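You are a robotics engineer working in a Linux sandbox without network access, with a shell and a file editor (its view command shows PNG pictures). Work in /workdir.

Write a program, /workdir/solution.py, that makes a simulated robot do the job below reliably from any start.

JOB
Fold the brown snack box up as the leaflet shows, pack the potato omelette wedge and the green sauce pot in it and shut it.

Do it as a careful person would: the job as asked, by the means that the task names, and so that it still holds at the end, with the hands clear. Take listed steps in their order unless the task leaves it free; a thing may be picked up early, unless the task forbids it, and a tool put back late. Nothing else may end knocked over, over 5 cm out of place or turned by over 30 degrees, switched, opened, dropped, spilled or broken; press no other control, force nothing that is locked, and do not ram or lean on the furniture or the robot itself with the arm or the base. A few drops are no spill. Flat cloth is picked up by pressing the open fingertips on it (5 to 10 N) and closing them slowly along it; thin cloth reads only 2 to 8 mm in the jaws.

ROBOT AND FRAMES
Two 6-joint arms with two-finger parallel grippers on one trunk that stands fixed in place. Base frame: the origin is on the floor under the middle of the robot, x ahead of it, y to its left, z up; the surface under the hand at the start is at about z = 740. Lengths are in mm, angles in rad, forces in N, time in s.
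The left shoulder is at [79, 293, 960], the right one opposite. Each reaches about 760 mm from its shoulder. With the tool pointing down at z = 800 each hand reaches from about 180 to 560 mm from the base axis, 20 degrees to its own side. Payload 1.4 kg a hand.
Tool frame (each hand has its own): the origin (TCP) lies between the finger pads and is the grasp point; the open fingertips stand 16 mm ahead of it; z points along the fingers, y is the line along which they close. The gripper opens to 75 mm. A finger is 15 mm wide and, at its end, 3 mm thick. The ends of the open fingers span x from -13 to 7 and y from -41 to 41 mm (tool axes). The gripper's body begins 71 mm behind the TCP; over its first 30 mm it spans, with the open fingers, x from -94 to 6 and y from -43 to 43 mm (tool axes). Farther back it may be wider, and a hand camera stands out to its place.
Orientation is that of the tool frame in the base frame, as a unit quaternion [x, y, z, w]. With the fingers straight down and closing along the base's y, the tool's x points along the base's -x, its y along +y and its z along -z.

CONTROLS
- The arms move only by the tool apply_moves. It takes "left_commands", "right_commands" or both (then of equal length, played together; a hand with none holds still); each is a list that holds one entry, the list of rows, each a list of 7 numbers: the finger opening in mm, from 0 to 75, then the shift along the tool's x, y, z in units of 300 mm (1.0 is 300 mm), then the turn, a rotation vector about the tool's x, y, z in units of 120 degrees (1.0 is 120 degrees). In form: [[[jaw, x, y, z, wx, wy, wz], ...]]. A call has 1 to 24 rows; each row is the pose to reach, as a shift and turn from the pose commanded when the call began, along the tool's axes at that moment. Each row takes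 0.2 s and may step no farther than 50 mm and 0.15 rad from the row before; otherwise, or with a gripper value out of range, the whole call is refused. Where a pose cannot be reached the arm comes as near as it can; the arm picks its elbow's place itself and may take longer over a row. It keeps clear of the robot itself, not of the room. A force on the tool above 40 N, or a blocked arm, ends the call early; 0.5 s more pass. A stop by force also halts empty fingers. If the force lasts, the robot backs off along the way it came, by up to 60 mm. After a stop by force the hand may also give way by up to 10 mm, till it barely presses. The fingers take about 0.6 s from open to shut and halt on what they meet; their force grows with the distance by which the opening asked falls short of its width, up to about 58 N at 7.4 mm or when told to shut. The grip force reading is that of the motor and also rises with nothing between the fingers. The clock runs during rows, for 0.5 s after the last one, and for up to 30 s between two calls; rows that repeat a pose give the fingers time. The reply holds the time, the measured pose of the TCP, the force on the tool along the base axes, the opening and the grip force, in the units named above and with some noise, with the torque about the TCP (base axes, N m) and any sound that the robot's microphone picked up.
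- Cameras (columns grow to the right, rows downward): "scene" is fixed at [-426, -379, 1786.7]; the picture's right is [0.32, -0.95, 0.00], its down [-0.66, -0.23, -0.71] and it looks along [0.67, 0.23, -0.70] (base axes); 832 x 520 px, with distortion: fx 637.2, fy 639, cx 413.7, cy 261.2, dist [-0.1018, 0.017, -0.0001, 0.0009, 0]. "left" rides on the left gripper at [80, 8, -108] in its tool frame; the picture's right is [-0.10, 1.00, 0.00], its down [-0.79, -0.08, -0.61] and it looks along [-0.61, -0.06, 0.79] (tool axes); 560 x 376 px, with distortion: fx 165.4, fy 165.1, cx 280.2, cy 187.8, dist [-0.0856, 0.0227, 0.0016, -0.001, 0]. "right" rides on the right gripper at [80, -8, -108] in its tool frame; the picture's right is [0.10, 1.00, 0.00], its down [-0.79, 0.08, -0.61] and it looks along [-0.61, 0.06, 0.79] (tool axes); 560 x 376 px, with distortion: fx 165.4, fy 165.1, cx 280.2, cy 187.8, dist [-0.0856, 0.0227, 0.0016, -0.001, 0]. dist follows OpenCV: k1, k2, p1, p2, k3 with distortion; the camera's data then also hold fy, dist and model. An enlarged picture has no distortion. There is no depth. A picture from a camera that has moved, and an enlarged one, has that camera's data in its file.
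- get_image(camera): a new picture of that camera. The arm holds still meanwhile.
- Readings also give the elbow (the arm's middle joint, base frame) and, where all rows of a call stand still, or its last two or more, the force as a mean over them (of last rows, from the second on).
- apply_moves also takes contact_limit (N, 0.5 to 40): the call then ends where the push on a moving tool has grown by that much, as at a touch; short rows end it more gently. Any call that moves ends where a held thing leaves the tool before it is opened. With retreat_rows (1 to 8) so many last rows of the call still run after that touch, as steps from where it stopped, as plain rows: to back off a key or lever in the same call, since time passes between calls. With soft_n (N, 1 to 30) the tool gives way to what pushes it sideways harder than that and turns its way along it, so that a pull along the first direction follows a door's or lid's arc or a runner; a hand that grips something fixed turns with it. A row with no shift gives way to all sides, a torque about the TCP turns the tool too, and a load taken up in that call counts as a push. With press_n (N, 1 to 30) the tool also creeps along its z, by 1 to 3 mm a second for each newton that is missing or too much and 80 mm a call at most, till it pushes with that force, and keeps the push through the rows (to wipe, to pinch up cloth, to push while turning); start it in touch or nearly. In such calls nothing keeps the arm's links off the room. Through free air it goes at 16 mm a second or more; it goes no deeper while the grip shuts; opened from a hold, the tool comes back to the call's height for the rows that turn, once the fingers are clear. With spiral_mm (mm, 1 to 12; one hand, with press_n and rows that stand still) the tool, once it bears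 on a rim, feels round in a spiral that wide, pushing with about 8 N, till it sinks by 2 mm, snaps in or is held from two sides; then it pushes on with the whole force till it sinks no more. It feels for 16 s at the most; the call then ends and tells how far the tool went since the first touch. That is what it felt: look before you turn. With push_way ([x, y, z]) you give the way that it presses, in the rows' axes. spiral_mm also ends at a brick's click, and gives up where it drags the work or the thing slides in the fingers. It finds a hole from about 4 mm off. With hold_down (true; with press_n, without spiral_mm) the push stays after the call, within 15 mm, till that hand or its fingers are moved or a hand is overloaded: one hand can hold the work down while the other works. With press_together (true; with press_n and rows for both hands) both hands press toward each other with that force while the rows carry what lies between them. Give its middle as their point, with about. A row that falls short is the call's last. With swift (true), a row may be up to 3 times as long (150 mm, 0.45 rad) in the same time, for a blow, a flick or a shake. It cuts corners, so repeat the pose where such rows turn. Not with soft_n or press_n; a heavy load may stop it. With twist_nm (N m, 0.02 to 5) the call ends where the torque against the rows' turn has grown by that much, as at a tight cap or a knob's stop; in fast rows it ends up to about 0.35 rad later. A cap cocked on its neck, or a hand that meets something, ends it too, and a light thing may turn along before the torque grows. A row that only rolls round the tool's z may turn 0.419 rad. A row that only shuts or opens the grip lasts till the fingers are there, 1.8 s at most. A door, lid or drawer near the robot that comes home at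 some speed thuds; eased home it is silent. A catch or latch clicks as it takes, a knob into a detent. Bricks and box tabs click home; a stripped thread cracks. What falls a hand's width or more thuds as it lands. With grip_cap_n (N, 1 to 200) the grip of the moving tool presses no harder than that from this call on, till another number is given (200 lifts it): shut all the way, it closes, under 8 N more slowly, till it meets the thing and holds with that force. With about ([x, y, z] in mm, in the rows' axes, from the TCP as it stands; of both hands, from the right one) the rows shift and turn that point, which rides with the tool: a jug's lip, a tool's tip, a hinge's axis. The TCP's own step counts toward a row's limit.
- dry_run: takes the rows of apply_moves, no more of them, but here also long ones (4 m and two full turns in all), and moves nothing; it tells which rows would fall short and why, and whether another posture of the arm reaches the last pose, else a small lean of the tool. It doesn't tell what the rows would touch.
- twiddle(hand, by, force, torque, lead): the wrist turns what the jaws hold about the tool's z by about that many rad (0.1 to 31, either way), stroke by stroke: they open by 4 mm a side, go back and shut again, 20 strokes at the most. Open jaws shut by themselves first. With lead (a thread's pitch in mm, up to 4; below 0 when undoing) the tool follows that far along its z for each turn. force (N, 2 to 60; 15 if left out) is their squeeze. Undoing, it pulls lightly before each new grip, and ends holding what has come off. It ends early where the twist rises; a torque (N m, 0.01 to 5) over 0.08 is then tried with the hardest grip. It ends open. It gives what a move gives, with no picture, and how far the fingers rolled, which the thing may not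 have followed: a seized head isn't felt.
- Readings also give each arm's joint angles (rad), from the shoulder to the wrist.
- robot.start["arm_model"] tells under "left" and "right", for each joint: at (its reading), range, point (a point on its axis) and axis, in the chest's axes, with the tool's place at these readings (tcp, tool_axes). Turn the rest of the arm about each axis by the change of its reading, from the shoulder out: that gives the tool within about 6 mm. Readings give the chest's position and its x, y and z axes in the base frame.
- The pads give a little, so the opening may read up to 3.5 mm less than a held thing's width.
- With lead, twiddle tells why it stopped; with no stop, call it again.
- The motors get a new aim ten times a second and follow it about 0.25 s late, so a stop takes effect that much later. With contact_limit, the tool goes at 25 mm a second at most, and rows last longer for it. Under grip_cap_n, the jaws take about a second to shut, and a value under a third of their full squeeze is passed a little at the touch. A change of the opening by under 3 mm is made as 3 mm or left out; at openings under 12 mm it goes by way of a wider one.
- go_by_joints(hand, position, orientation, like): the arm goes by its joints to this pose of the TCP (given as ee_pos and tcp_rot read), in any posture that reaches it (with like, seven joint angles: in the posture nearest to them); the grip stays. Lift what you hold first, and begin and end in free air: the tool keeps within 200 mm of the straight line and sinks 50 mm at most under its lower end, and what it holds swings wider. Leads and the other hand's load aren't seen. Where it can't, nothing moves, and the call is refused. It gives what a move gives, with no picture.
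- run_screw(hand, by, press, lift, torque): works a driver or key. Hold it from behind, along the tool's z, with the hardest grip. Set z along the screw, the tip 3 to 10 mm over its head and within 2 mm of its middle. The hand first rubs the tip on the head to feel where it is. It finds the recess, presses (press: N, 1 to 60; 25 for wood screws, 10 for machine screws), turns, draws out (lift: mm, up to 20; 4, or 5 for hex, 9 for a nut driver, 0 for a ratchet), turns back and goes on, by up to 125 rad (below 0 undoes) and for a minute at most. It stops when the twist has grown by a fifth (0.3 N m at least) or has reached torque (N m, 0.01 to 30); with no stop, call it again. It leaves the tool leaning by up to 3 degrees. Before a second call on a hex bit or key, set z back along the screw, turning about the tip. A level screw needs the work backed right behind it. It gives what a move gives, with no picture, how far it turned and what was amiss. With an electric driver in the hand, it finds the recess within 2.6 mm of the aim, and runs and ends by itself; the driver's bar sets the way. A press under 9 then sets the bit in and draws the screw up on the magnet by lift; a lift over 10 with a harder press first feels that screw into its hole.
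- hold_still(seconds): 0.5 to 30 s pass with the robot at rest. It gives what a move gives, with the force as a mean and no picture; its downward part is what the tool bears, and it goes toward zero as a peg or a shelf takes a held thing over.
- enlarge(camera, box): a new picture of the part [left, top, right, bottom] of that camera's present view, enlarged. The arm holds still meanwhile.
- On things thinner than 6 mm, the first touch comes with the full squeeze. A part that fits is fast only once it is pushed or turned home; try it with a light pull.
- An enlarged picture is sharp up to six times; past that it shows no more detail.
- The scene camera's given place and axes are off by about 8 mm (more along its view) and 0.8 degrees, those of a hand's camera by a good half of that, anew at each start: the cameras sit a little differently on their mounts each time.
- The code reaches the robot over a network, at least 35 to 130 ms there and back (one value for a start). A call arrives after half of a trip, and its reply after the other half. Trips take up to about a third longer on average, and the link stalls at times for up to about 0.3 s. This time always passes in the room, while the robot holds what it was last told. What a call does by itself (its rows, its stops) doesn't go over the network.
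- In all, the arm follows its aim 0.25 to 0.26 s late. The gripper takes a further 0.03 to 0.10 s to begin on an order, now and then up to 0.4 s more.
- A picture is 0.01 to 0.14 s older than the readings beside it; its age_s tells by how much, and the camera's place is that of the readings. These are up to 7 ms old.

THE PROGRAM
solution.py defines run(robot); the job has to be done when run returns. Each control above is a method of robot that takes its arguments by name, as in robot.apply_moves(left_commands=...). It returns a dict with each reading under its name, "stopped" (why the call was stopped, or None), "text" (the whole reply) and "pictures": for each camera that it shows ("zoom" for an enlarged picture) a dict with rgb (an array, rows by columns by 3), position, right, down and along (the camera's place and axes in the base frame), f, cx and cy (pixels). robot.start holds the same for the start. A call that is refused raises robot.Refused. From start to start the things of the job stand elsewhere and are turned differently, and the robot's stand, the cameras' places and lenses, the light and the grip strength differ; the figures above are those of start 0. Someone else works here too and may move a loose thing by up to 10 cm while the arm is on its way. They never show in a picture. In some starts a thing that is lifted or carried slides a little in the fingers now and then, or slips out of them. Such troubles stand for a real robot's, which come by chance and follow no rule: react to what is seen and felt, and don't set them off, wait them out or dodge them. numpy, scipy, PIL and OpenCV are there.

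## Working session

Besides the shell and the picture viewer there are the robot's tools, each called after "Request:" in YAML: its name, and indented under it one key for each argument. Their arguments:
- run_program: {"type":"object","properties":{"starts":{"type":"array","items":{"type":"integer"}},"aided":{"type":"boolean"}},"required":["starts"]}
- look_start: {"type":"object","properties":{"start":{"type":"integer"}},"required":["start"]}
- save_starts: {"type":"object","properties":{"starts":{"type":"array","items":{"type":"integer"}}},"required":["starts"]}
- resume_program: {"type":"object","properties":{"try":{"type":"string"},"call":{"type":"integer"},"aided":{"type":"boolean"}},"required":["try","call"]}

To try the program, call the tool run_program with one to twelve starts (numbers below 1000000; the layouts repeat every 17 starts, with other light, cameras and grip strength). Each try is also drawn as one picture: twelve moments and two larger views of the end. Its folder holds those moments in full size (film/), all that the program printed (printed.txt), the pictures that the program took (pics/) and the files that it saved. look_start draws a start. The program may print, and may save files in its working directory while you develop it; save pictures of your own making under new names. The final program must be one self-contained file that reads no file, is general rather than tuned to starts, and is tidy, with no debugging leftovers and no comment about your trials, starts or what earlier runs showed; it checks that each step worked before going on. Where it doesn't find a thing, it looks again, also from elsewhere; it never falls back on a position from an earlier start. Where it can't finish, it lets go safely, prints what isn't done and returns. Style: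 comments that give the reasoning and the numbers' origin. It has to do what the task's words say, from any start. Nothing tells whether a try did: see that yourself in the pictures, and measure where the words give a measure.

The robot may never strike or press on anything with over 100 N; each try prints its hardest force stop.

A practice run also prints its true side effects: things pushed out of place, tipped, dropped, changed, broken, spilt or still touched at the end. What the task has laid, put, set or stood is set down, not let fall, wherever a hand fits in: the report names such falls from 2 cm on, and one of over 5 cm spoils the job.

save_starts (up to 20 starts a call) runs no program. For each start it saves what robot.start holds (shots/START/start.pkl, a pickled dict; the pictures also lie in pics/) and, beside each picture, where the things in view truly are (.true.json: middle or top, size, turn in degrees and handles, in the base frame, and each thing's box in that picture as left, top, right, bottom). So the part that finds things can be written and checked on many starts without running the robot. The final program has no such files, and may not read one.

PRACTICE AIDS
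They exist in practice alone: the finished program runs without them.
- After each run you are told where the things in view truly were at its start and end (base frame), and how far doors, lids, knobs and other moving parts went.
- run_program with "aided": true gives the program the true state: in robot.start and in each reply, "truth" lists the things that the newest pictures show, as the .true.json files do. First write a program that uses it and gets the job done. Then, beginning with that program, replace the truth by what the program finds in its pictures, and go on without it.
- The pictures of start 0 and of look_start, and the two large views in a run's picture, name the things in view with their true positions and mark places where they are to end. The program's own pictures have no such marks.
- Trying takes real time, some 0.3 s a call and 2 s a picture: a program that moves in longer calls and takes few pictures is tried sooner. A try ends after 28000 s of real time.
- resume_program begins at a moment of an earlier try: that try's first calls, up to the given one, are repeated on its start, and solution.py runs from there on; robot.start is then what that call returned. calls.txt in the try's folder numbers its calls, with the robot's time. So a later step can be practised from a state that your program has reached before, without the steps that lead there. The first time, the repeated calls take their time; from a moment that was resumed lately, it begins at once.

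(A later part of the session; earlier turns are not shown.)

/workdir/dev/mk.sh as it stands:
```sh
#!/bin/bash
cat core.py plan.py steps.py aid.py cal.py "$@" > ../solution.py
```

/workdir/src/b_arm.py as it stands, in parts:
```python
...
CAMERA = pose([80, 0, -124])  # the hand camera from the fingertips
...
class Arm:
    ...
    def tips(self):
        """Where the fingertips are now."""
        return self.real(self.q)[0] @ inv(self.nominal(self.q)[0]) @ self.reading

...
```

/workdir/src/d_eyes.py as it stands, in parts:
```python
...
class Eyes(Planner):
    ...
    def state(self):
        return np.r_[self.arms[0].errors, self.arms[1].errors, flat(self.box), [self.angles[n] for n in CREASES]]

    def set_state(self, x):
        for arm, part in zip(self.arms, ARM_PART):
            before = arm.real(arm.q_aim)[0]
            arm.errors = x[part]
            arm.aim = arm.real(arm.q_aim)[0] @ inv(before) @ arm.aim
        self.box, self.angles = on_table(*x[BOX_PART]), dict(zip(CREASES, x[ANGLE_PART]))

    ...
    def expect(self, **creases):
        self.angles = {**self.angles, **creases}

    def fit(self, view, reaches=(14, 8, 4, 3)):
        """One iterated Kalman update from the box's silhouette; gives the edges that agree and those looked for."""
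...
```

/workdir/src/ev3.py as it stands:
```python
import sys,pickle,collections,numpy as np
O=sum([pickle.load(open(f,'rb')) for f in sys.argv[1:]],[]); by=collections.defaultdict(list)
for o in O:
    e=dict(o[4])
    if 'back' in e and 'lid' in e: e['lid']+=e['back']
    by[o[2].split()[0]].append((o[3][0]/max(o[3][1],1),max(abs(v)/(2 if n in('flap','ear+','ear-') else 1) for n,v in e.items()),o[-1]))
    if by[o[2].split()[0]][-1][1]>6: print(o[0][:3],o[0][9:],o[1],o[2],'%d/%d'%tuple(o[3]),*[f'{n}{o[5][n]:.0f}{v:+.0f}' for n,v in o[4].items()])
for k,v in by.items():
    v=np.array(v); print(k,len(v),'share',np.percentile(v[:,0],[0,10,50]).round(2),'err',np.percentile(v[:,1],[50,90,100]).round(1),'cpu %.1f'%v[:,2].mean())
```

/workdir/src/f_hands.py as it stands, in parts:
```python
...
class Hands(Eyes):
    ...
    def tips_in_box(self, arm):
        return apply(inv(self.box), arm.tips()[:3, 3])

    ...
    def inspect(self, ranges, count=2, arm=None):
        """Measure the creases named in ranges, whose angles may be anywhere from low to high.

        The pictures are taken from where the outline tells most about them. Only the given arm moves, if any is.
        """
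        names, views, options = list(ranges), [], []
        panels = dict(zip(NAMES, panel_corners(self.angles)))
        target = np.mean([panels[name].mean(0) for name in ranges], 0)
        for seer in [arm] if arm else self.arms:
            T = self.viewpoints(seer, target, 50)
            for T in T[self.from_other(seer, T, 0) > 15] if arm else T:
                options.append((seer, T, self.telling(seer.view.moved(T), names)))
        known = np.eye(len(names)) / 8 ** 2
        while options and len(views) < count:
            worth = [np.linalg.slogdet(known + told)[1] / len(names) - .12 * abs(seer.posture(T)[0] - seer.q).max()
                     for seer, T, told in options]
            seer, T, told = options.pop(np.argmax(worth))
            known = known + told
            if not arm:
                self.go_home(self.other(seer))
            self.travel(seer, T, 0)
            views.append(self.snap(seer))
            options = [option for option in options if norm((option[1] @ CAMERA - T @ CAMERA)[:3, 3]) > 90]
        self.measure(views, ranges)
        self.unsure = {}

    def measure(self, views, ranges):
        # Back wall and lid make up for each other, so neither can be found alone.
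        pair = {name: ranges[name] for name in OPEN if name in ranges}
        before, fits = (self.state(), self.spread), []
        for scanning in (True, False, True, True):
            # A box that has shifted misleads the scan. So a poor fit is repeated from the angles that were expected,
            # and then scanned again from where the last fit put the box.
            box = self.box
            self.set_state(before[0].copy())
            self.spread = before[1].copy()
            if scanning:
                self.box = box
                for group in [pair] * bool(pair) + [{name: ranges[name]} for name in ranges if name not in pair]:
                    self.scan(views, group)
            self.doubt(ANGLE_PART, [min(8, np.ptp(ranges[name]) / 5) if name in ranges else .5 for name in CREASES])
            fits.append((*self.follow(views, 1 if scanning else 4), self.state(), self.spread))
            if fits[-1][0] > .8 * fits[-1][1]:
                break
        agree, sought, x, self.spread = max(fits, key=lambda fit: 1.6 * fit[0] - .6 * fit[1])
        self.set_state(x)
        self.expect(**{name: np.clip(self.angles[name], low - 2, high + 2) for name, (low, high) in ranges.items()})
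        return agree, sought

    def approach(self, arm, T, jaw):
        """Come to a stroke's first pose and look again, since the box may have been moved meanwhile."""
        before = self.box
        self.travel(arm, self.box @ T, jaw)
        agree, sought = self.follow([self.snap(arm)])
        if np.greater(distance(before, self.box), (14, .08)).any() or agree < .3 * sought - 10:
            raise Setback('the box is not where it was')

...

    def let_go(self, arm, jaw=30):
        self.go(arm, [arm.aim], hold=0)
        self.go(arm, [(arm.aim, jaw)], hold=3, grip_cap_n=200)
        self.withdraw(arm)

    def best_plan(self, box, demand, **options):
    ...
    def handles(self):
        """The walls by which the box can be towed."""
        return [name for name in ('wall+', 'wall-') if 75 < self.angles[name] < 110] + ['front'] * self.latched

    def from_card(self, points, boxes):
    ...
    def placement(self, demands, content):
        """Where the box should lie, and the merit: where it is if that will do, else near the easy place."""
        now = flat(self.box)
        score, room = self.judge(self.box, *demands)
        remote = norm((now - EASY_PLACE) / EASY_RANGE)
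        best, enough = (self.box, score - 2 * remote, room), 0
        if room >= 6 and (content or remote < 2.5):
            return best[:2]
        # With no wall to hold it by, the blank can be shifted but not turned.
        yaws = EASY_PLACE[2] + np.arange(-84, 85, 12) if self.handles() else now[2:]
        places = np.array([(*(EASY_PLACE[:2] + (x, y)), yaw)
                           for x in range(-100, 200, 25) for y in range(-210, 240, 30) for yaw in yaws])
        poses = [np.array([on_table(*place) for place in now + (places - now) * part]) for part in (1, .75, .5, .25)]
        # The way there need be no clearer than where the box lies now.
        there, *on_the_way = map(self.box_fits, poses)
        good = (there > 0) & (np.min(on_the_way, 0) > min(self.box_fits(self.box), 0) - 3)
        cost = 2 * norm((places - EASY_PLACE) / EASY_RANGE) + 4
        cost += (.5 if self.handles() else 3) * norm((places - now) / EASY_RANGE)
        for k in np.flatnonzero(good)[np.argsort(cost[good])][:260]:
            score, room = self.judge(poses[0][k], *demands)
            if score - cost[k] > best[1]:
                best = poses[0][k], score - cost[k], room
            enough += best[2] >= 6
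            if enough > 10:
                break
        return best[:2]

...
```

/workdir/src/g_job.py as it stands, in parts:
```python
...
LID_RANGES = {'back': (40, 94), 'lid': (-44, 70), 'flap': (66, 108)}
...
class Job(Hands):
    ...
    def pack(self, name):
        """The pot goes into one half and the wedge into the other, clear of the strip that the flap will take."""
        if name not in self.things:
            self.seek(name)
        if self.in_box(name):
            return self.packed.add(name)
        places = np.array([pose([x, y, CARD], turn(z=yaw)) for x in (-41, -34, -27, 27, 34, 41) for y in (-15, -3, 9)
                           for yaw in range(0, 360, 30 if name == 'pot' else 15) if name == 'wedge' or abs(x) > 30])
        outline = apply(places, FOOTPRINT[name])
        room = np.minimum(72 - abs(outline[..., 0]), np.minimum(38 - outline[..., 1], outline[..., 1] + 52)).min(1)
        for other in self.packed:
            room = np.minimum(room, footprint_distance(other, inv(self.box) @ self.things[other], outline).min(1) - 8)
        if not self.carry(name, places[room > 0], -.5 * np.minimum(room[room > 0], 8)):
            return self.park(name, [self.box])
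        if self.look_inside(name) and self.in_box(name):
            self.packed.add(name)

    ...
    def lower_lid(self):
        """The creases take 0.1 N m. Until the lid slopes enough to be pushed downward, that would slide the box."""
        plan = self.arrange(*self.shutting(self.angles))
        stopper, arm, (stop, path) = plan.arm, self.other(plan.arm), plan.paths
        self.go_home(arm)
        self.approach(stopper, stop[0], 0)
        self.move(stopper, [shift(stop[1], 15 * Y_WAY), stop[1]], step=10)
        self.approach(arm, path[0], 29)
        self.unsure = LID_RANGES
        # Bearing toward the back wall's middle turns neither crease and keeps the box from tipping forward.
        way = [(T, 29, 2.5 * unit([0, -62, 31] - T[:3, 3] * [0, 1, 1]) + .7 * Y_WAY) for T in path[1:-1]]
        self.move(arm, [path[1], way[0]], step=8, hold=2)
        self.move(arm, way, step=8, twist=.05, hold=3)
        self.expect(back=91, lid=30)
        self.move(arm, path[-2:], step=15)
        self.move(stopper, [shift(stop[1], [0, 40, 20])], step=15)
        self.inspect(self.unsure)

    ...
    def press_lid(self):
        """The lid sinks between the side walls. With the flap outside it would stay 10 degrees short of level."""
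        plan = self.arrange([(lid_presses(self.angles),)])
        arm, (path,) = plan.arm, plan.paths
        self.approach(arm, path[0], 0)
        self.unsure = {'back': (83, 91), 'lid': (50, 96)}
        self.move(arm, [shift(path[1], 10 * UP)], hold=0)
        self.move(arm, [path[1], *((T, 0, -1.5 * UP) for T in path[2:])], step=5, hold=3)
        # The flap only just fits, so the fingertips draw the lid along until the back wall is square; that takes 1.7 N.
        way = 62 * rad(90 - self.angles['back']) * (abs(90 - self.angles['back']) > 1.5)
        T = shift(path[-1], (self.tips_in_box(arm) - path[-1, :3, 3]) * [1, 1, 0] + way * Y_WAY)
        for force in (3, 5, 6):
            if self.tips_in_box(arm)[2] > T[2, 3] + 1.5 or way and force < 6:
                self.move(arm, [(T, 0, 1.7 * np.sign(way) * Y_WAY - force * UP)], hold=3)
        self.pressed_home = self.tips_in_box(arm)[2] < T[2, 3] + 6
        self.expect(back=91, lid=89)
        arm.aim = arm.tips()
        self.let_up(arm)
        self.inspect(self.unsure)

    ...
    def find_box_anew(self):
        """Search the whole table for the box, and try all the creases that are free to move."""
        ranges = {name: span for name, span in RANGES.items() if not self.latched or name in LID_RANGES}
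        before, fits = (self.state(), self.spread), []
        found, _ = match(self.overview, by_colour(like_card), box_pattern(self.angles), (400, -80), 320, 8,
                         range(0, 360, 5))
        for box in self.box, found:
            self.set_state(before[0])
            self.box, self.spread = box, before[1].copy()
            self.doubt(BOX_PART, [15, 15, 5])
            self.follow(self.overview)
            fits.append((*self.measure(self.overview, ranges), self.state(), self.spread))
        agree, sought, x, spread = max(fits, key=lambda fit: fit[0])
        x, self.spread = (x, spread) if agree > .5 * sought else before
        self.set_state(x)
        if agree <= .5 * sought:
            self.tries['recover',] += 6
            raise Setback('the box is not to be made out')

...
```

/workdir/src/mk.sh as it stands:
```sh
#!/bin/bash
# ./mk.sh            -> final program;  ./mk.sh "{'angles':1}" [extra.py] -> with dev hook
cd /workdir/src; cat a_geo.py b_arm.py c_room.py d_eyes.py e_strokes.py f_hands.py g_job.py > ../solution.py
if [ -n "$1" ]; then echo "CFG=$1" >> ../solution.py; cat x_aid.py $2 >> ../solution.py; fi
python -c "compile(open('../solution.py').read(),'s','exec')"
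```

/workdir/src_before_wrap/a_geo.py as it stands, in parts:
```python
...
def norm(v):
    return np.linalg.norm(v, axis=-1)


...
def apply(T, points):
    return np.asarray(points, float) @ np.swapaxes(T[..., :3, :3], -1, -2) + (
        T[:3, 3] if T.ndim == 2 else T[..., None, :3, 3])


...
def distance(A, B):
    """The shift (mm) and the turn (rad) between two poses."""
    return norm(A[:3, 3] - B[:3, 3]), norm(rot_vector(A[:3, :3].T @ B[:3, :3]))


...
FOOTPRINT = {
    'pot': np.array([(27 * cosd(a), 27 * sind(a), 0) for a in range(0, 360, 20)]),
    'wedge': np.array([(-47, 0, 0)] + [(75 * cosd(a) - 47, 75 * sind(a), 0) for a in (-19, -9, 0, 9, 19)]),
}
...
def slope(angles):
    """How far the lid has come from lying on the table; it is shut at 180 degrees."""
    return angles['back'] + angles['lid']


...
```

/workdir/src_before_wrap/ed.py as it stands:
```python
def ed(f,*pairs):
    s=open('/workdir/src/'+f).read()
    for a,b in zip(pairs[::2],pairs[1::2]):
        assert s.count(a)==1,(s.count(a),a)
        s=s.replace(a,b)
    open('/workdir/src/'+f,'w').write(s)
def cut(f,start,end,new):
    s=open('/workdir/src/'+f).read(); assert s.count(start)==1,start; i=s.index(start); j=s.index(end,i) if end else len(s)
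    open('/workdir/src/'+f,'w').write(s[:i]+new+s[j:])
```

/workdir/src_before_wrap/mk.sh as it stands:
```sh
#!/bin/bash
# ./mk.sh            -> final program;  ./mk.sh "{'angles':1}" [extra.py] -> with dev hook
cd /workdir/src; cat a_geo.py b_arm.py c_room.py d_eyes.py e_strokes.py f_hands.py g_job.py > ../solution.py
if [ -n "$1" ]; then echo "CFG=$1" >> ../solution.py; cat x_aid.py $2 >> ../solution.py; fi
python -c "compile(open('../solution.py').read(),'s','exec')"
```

```bash
cd /workdir/src; sed -n '/^class Eyes/,/    def fit/p' d_eyes.py; grep -n "self.spread" *_[a-z]*.py | grep -v '^x_'; grep -n "def wall_handles" -A16 e_strokes.py; grep -n "def lid_presses" -A14 e_strokes.py
```

```text
class Eyes(Planner):
    """Keeps the estimates of the arms, the box and the things up to date from pictures."""

    def __init__(self, robot):
        super().__init__(robot)
        self.spread = np.diag(np.r_[ERROR_SPREAD, ERROR_SPREAD, [30, 30, 6], [.01] * 10] ** 2)

    def snap(self, arm):
        arm.view = View(self.robot.get_image(camera=arm.name)['pictures'][arm.name], arm, self.other(arm))
        return arm.view

    def state(self):
        return np.r_[self.arms[0].errors, self.arms[1].errors, flat(self.box), [self.angles[n] for n in CREASES]]

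    def set_state(self, x):
        for arm, part in zip(self.arms, ARM_PART):
            before = arm.real(arm.q_aim)[0]
            arm.errors = x[part]
            arm.aim = arm.real(arm.q_aim)[0] @ inv(before) @ arm.aim
        self.box, self.angles = on_table(*x[BOX_PART]), dict(zip(CREASES, x[ANGLE_PART]))

    def doubt(self, part, spread):
        self.spread[part, part] += np.square(spread)

    def expect(self, **creases):
        self.angles = {**self.angles, **creases}

    def fit(self, view, reaches=(14, 8, 4, 3)):
d_eyes.py:249:        self.spread = np.diag(np.r_[ERROR_SPREAD, ERROR_SPREAD, [30, 30, 6], [.01] * 10] ** 2)
d_eyes.py:266:        self.spread[part, part] += np.square(spread)
d_eyes.py:275:        prior[:49, :49] = np.linalg.inv(self.spread)
d_eyes.py:309:        self.spread = np.linalg.inv(information)[:49, :49]
d_eyes.py:392:        before = self.state(), self.spread
d_eyes.py:395:            first = self.state(), self.spread
d_eyes.py:397:            self.spread = before[1].copy()
d_eyes.py:406:            x, self.spread = first if agree > .35 * sought else before
f_hands.py:116:        before, fits = (self.state(), self.spread), []
f_hands.py:122:            self.spread = before[1].copy()
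f_hands.py:128:            fits.append((*self.follow(views, 1 if scanning else 4), self.state(), self.spread))
f_hands.py:131:        agree, sought, x, self.spread = max(fits, key=lambda fit: 1.6 * fit[0] - .6 * fit[1])
g_job.py:417:        before, fits = (self.state(), self.spread), []
g_job.py:422:            self.box, self.spread = box, before[1].copy()
g_job.py:425:            fits.append((*self.measure(self.overview, ranges), self.state(), self.spread))
g_job.py:427:        x, self.spread = (x, spread) if agree > .5 * sought else before
83:def wall_handles(name, *states):
84-    """The fingers take a standing wall by its upper half; they leave lengthwise, with the creases as last given."""
85-    if name == 'front':
86-        R, spots = level((0, 180), (0, 20, 33, 45)), [(x, 59.5, 37) for x in (-50, -35, -20, 0, 20, 35, 50)]
87-    else:
88-        sign = 1 if name == 'wall+' else -1
89-        R = turn(y=sign * (90 - states[0][name])) @ level((90, -90), (0, 15, 28, 40))
90-        spots = apply(panel_frames(states[0])[name], [(117 * sign, y, CARD / 2) for y in (-35, -10, 15, 30)])
91-    T = np.concatenate([pose(spot, R) for spot in spots])
92-    steps = [shift(T, 55 * UP), shift(T, 28 * UP)] + [T] * len(states) + [T @ pose(-k * UP) for k in (25, 50)]
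93-    return Strokes(steps, 32, [states[0]] * 2 + [*states] + [states[-1]] * 2,
94-                   FRONT_WALL if name == 'front' else (name,), .1 * lean(T))
95-
96-
97-def pinches(name, angles, missed):
98-    """One open finger beside the panel's edge and one behind its crease; then the hand tips up about the latter.
99-
267:def lid_presses(angles):
268-    """Shut fingertips press the lid down, 90 from its crease, until it is 2 degrees past level."""
269-    states = [angles] + [{**angles, 'lid': lid} for lid in np.linspace(angles['lid'], 182 - angles['back'], 4)]
270-    T, up_finger, _ = zip(*(lid_pose(state, ANY, 90) for state in states))
271-    return Strokes([shift(T[0], 45 * UP), *T[1:]], 0, states, ('lid', 'flap', 'back', 'wall+', 'wall-'),
272-                   .4 * np.mean(up_finger, 0) + .1 * lean(ANY))
273-
274-
275-def front_stops(*states):
276-    """Shut fingertips stand before the front wall, so that the box cannot slide away from a push on its lid."""
277-    R = ANY[ANY[:, 1, 2] < 0]
278-    T = np.concatenate([to_touch(pose([x, 66, 50], R), 0, 'front', states[0], Y_WAY)[0] for x in (0, -20, 20)])
279-    return Strokes([shift(T, [0, 25, 25])] + [T] * len(states), 0, [states[0], *states], FRONT_WALL,
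280-                   abs(T[:, 0, 3]) / 8 + 8 * (T[:, 1, 2] + 1))
281-
```

```bash
cd /workdir/src; python - <<'E'
from ed import *
ed('d_eyes.py','''    def doubt(self, part, spread):
''','''    def belief(self):
        return self.state(), self.spread.copy()

    def believe(self, belief):
        self.set_state(belief[0].copy())
        self.spread = belief[1].copy()

    def doubt(self, part, spread):
''',
'''        before = self.state(), self.spread
        agree''','''        before = self.belief()
        agree''',
'''            first = self.state(), self.spread
            self.set_state(before[0])
            self.spread = before[1].copy()
''','''            first = self.belief()
            self.believe(before)
''',
'''            x, self.spread = first if agree > .35 * sought else before
            self.set_state(x)
''','''            self.believe(first if agree > .35 * sought else before)
''')
ed('f_hands.py','''        before, fits = (self.state(), self.spread), []
''','''        before, fits = self.belief(), []
''','''            self.set_state(before[0].copy())
            self.spread = before[1].copy()
''','''            self.believe(before)
''','''1 if scanning else 4), self.state(), self.spread))''','''1 if scanning else 4), self.belief()))''',
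'''        agree, sought, x, self.spread = max(fits, key=lambda fit: 1.6 * fit[0] - .6 * fit[1])
        self.set_state(x)
''','''        agree, sought, best = max(fits, key=lambda fit: 1.6 * fit[0] - .6 * fit[1])
        self.believe(best)
''',
'''        The pictures are taken from where the outline tells most about them. Only the given arm moves, if any is.
''','''        The pictures are taken from where the outline tells most about them, and up to two more if the fit is poor.
        Only the given arm moves, if any is.
''',
'''        known = np.eye(len(names)) / 8 ** 2
        while options and len(views) < count:
''','''        known, before = np.eye(len(names)) / 8 ** 2, self.belief()
        while options and len(views) < count + 2:
            self.believe(before)
''',
'''            options = [option for option in options if norm((option[1] @ CAMERA - T @ CAMERA)[:3, 3]) > 90]
        self.measure(views, ranges)
''','''            options = [option for option in options if norm((option[1] @ CAMERA - T @ CAMERA)[:3, 3]) > 90]
            if len(views) >= count or not options:
                agree, sought = self.measure(views, ranges)
                if agree > .62 * sought:
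                    break
''',
'''    def let_go(self, arm, jaw=30):
''','''    def let_go(self, arm, jaw=30):
        # A hand that has been held up short of its aim would go on pressing, and drag the box along as it leaves.
        if distance(arm.aim, arm.tips())[0] > 12:
            arm.aim = arm.tips()
''',
'''        """The walls by which the box can be towed."""
        return [name for name in ('wall+', 'wall-') if 75 < self.angles[name] < 110] + ['front'] * self.latched
''','''        """The walls by which the box can be towed; a lid that is nearly down covers them."""
        walls = [name for name in ('wall+', 'wall-') if 75 < self.angles[name] < 110] + ['front'] * self.latched
        return walls if slope(self.angles) < 140 else []
''',
'''        if room >= 6 and (content or remote < 2.5):
''','''        if room >= 6 and (content or remote < 2.5) or self.latched and not self.handles():
''')
ed('g_job.py','''        before, fits = (self.state(), self.spread), []
''','''        before, fits = self.belief(), []
''','''            self.set_state(before[0])
            self.box, self.spread = box, before[1].copy()
''','''            self.believe(before)
            self.box = box
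''','''ranges), self.state(), self.spread))
        agree, sought, x, spread = max(fits, key=lambda fit: fit[0])
        x, self.spread = (x, spread) if agree > .5 * sought else before
        self.set_state(x)
''','''ranges), self.belief()))
        agree, sought, best = max(fits, key=lambda fit: fit[0])
        self.believe(best if agree > .5 * sought else before)
''',
'''        outline = apply(places, FOOTPRINT[name])
''','''        # The wedge's sides are so long that the pot would fit between its corners.
        outline = apply(places, np.linspace(FOOTPRINT[name], np.roll(FOOTPRINT[name], 1, 0), 8).reshape(-1, 3))
''',
'''        self.approach(arm, path[0], 29)
        self.unsure = LID_RANGES
''','''        self.approach(arm, path[0], 29)
        self.unsure = {**LID_RANGES, 'lid': (-44, 40)}
''',
'''        self.expect(back=91, lid=30)
''','''        self.expect(back=91, lid=25, flap=104)  # the lid trails the fingers, and the flap has been bent again
''',
'''        for force in (3, 5, 6):
            if self.tips_in_box(arm)[2] > T[2, 3] + 1.5 or way and force < 6:
''','''        for force in (3, 5, 6):
            # Backward the wall has no stop, so it is drawn that way only while the lid does not sink.
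            if self.tips_in_box(arm)[2] > T[2, 3] + 1.5 or way > 0 and force < 6:
''')
E
sed -n '/def inspect/,/def approach/p' f_hands.py; grep -a -A8 '^== .* press_lid' ../runs/081_start{119,124,125,136}/log.txt | grep -a 'press_lid [lr]' | cut -c14-140
```

```text
    def inspect(self, ranges, count=2, arm=None):
        """Measure the creases named in ranges, whose angles may be anywhere from low to high.

        The pictures are taken from where the outline tells most about them, and up to two more if the fit is poor.
        Only the given arm moves, if any is.
        """
        names, views, options = list(ranges), [], []
        panels = dict(zip(NAMES, panel_corners(self.angles)))
        target = np.mean([panels[name].mean(0) for name in ranges], 0)
        for seer in [arm] if arm else self.arms:
            T = self.viewpoints(seer, target, 50)
            for T in T[self.from_other(seer, T, 0) > 15] if arm else T:
                options.append((seer, T, self.telling(seer.view.moved(T), names)))
        known, before = np.eye(len(names)) / 8 ** 2, self.belief()
        while options and len(views) < count + 2:
            self.believe(before)
            worth = [np.linalg.slogdet(known + told)[1] / len(names) - .12 * abs(seer.posture(T)[0] - seer.q).max()
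                     for seer, T, told in options]
            seer, T, told = options.pop(np.argmax(worth))
            known = known + told
            if not arm:
                self.go_home(self.other(seer))
            self.travel(seer, T, 0)
            views.append(self.snap(seer))
            options = [option for option in options if norm((option[1] @ CAMERA - T @ CAMERA)[:3, 3]) > 90]
            if len(views) >= count or not options:
                agree, sought = self.measure(views, ranges)
                if agree > .62 * sought:
                    break
        self.unsure = {}

    def measure(self, views, ranges):
        # Back wall and lid make up for each other, so neither can be found alone.
        pair = {name: ranges[name] for name in OPEN if name in ranges}
        before, fits = self.belief(), []
        for scanning in (True, False, True, True):
            # A box that has shifted misleads the scan. So a poor fit is repeated from the angles that were expected,
            # and then scanned again from where the last fit put the box.
            box = self.box
            self.believe(before)
            if scanning:
                self.box = box
                for group in [pair] * bool(pair) + [{name: ranges[name]} for name in ranges if name not in pair]:
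                    self.scan(views, group)
            self.doubt(ANGLE_PART, [min(8, np.ptp(ranges[name]) / 5) if name in ranges else .5 for name in CREASES])
            fits.append((*self.follow(views, 1 if scanning else 4), self.belief()))
            if fits[-1][0] > .8 * fits[-1][1]:
                break
        agree, sought, best = max(fits, key=lambda fit: 1.6 * fit[0] - .6 * fit[1])
        self.believe(best)
        self.expect(**{name: np.clip(self.angles[name], low - 2, high + 2) for name, (low, high) in ranges.items()})
        return agree, sought

    def approach(self, arm, T, jaw):
tart119/log.txt-    498 press_lid r [-0. 24. 99.] err [-0. -0.  0.] jaw 0.0/43.5 |  [373 -24 -25 t0]
tart119/log.txt-    499 press_lid r [-2. 28. 63.] err [-2.  0.  2.] jaw 0.0/43.1 | lid=88 [373 -24 -25 t0]
tart119/log.txt-    500 press_lid r [-2. 27. 58.] err [-1. -1. -3.] jaw 0.0/43.7 | lid=92 [373 -24 -25 t0]
tart124/log.txt-    401 press_lid r [ 0. 23. 98.] err [ 0. -1.  0.] jaw 0.0/38.8 |  [393 -64 -22 t0]
tart124/log.txt-    402 press_lid r [-0. 28. 63.] err [-0.  0.  3.] jaw 0.0/39.1 | back=91 lid=88 front=90 [393 -64 -22 t0]
tart124/log.txt-    403 press_lid r [-0. 28. 63.] err [0. 0. 2.] jaw 0.0/38.6 |  [393 -64 -22 t0]
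tart124/log.txt-    404 press_lid r [-0. 27. 56.] err [-0. -0. -5.] jaw 0.0/38.1 | lid=93 [393 -64 -22 t0]
tart125/log.txt-    446 press_lid r [  0.  23. 101.] err [ 0. -1.  3.] jaw 0.0/44.5 |  [405 -55 -26 t0]
tart125/log.txt-    447 press_lid r [-2. 27. 63.] err [-2. -0.  3.] jaw 0.0/44.2 | back=91 lid=88 [405 -55 -26 t0]
tart125/log.txt-    448 press_lid r [-2. 27. 60.] err [-0. -0. -0.] jaw 0.0/44.1 | lid=90 [404 -55 -26 t0]
tart136/log.txt-    510 press_lid l [ -0.  28. 100.] err [-0.  2.  1.] jaw 0.0/40.9 |  [322 -25 -23 t0]
tart136/log.txt-    511 press_lid l [-1. 31. 63.] err [-1.  1.  2.] jaw 0.0/40.8 | lid=88 front=90 [322 -25 -23 t0]
tart136/log.txt-    512 press_lid l [-2. 29. 57.] err [-1. -0. -4.] jaw 0.0/41.1 | lid=92 [322 -25 -23 t0]
tart136/log.txt-    513 press_lid l [-2. 27. 55.] err [-1. -2. -5.] jaw 0.0/40.6 |  [322 -25 -23 t0]
```

```bash
cd /workdir/src
export OMP_NUM_THREADS=1; (timeout 550 python dry.py 6 1 > /tmp/d1.txt 2>&1 &) ; timeout 550 python dry.py 12 16 > /tmp/d2.txt 2>&1; sleep 10; cat /tmp/d1.txt /tmp/d2.txt | cut -c1-330; ./mk.sh "{}"
```

```text
  view ['wall-', 'ear-'] 2 [0.48, 4.07]
pack wedge: the wedge had to be drawn nearer first
6 OK [ 429. -130.  -12.] calls 258 pics 71 sim 746 cpu 23 
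    (1s) D[394,-123,-12] liftl+:R13 foldl+:R22 lifter:R9 t D[419,-93,-20] liftl-:R15 foldl-:L19 earr+:L17 earr-:L17 t D[319,-122,-32] front:L7 t D[394,-63,-20] liftap:R15 foldap:R17 raise_lid:L8 pot:R50 rakew wedge:L44 lower_lid:L32 tuck_flap:L48 press_lid:R24
1 OK [ 303. -105.  -69.] calls 278 pics 76 sim 770 cpu 24 
    (1s) pot:L0 Pp[544,208] liftl+:R15 foldl+:R16 wedge:L36 Pw[472,184] t D[394,-63,-20] lifter:L14 t D[394,-63,-32] liftl-:R15 foldl-:L16 earr+:L17 earr-:L17 t D[319,-63,-32] front:L3 t D[394,-63,-20] liftap:R15 foldap:R19 t D[369,-33,-20] raise_lid:L8 pot:L0 wedge:L15 lower_lid:L26 tuck_flap:L25 press_lid:R24
  view ['wall+', 'ear+'] 2 [0.59, 3.12]
12 OK [ 258. -148.  -79.] calls 269 pics 78 sim 745 cpu 28 
    (1s) pot:L0 Pp[508,220] D[344,-63,-79] liftl-:R15 foldl-:L18 t D[369,-63,-20] lifter:L14 t D[344,-33,-20] liftl+:R15 foldl+:R13 earr+:L21 t D[394,-63,-20] earr-:L17 t D[319,-62,-32] front:L7 t D[394,-63,-20] liftap:R15 foldap:R20 t D[319,-3,-20] raise_lid:L8 pot:L0 wedge:L36 lower_lid:L10 tuck_flap:L51 press_lid:L24
16 OK [448. -51. -15.] calls 258 pics 71 sim 724 cpu 21 
    (0s) wedge:L15 Pw[520,244] liftl-:R17 foldl-:L24 t D[394,-63,-20] lifter:L14 liftl+:R12 foldl+:R15 earr+:L21 earr-:L17 t D[319,-63,-32] front:L8 t D[394,-63,-20] liftap:R15 foldap:R19 t D[394,-33,-20] raise_lid:L8 pot:L44 wedge:L28 lower_lid:L26 tuck_flap:L48 press_lid:R22
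```

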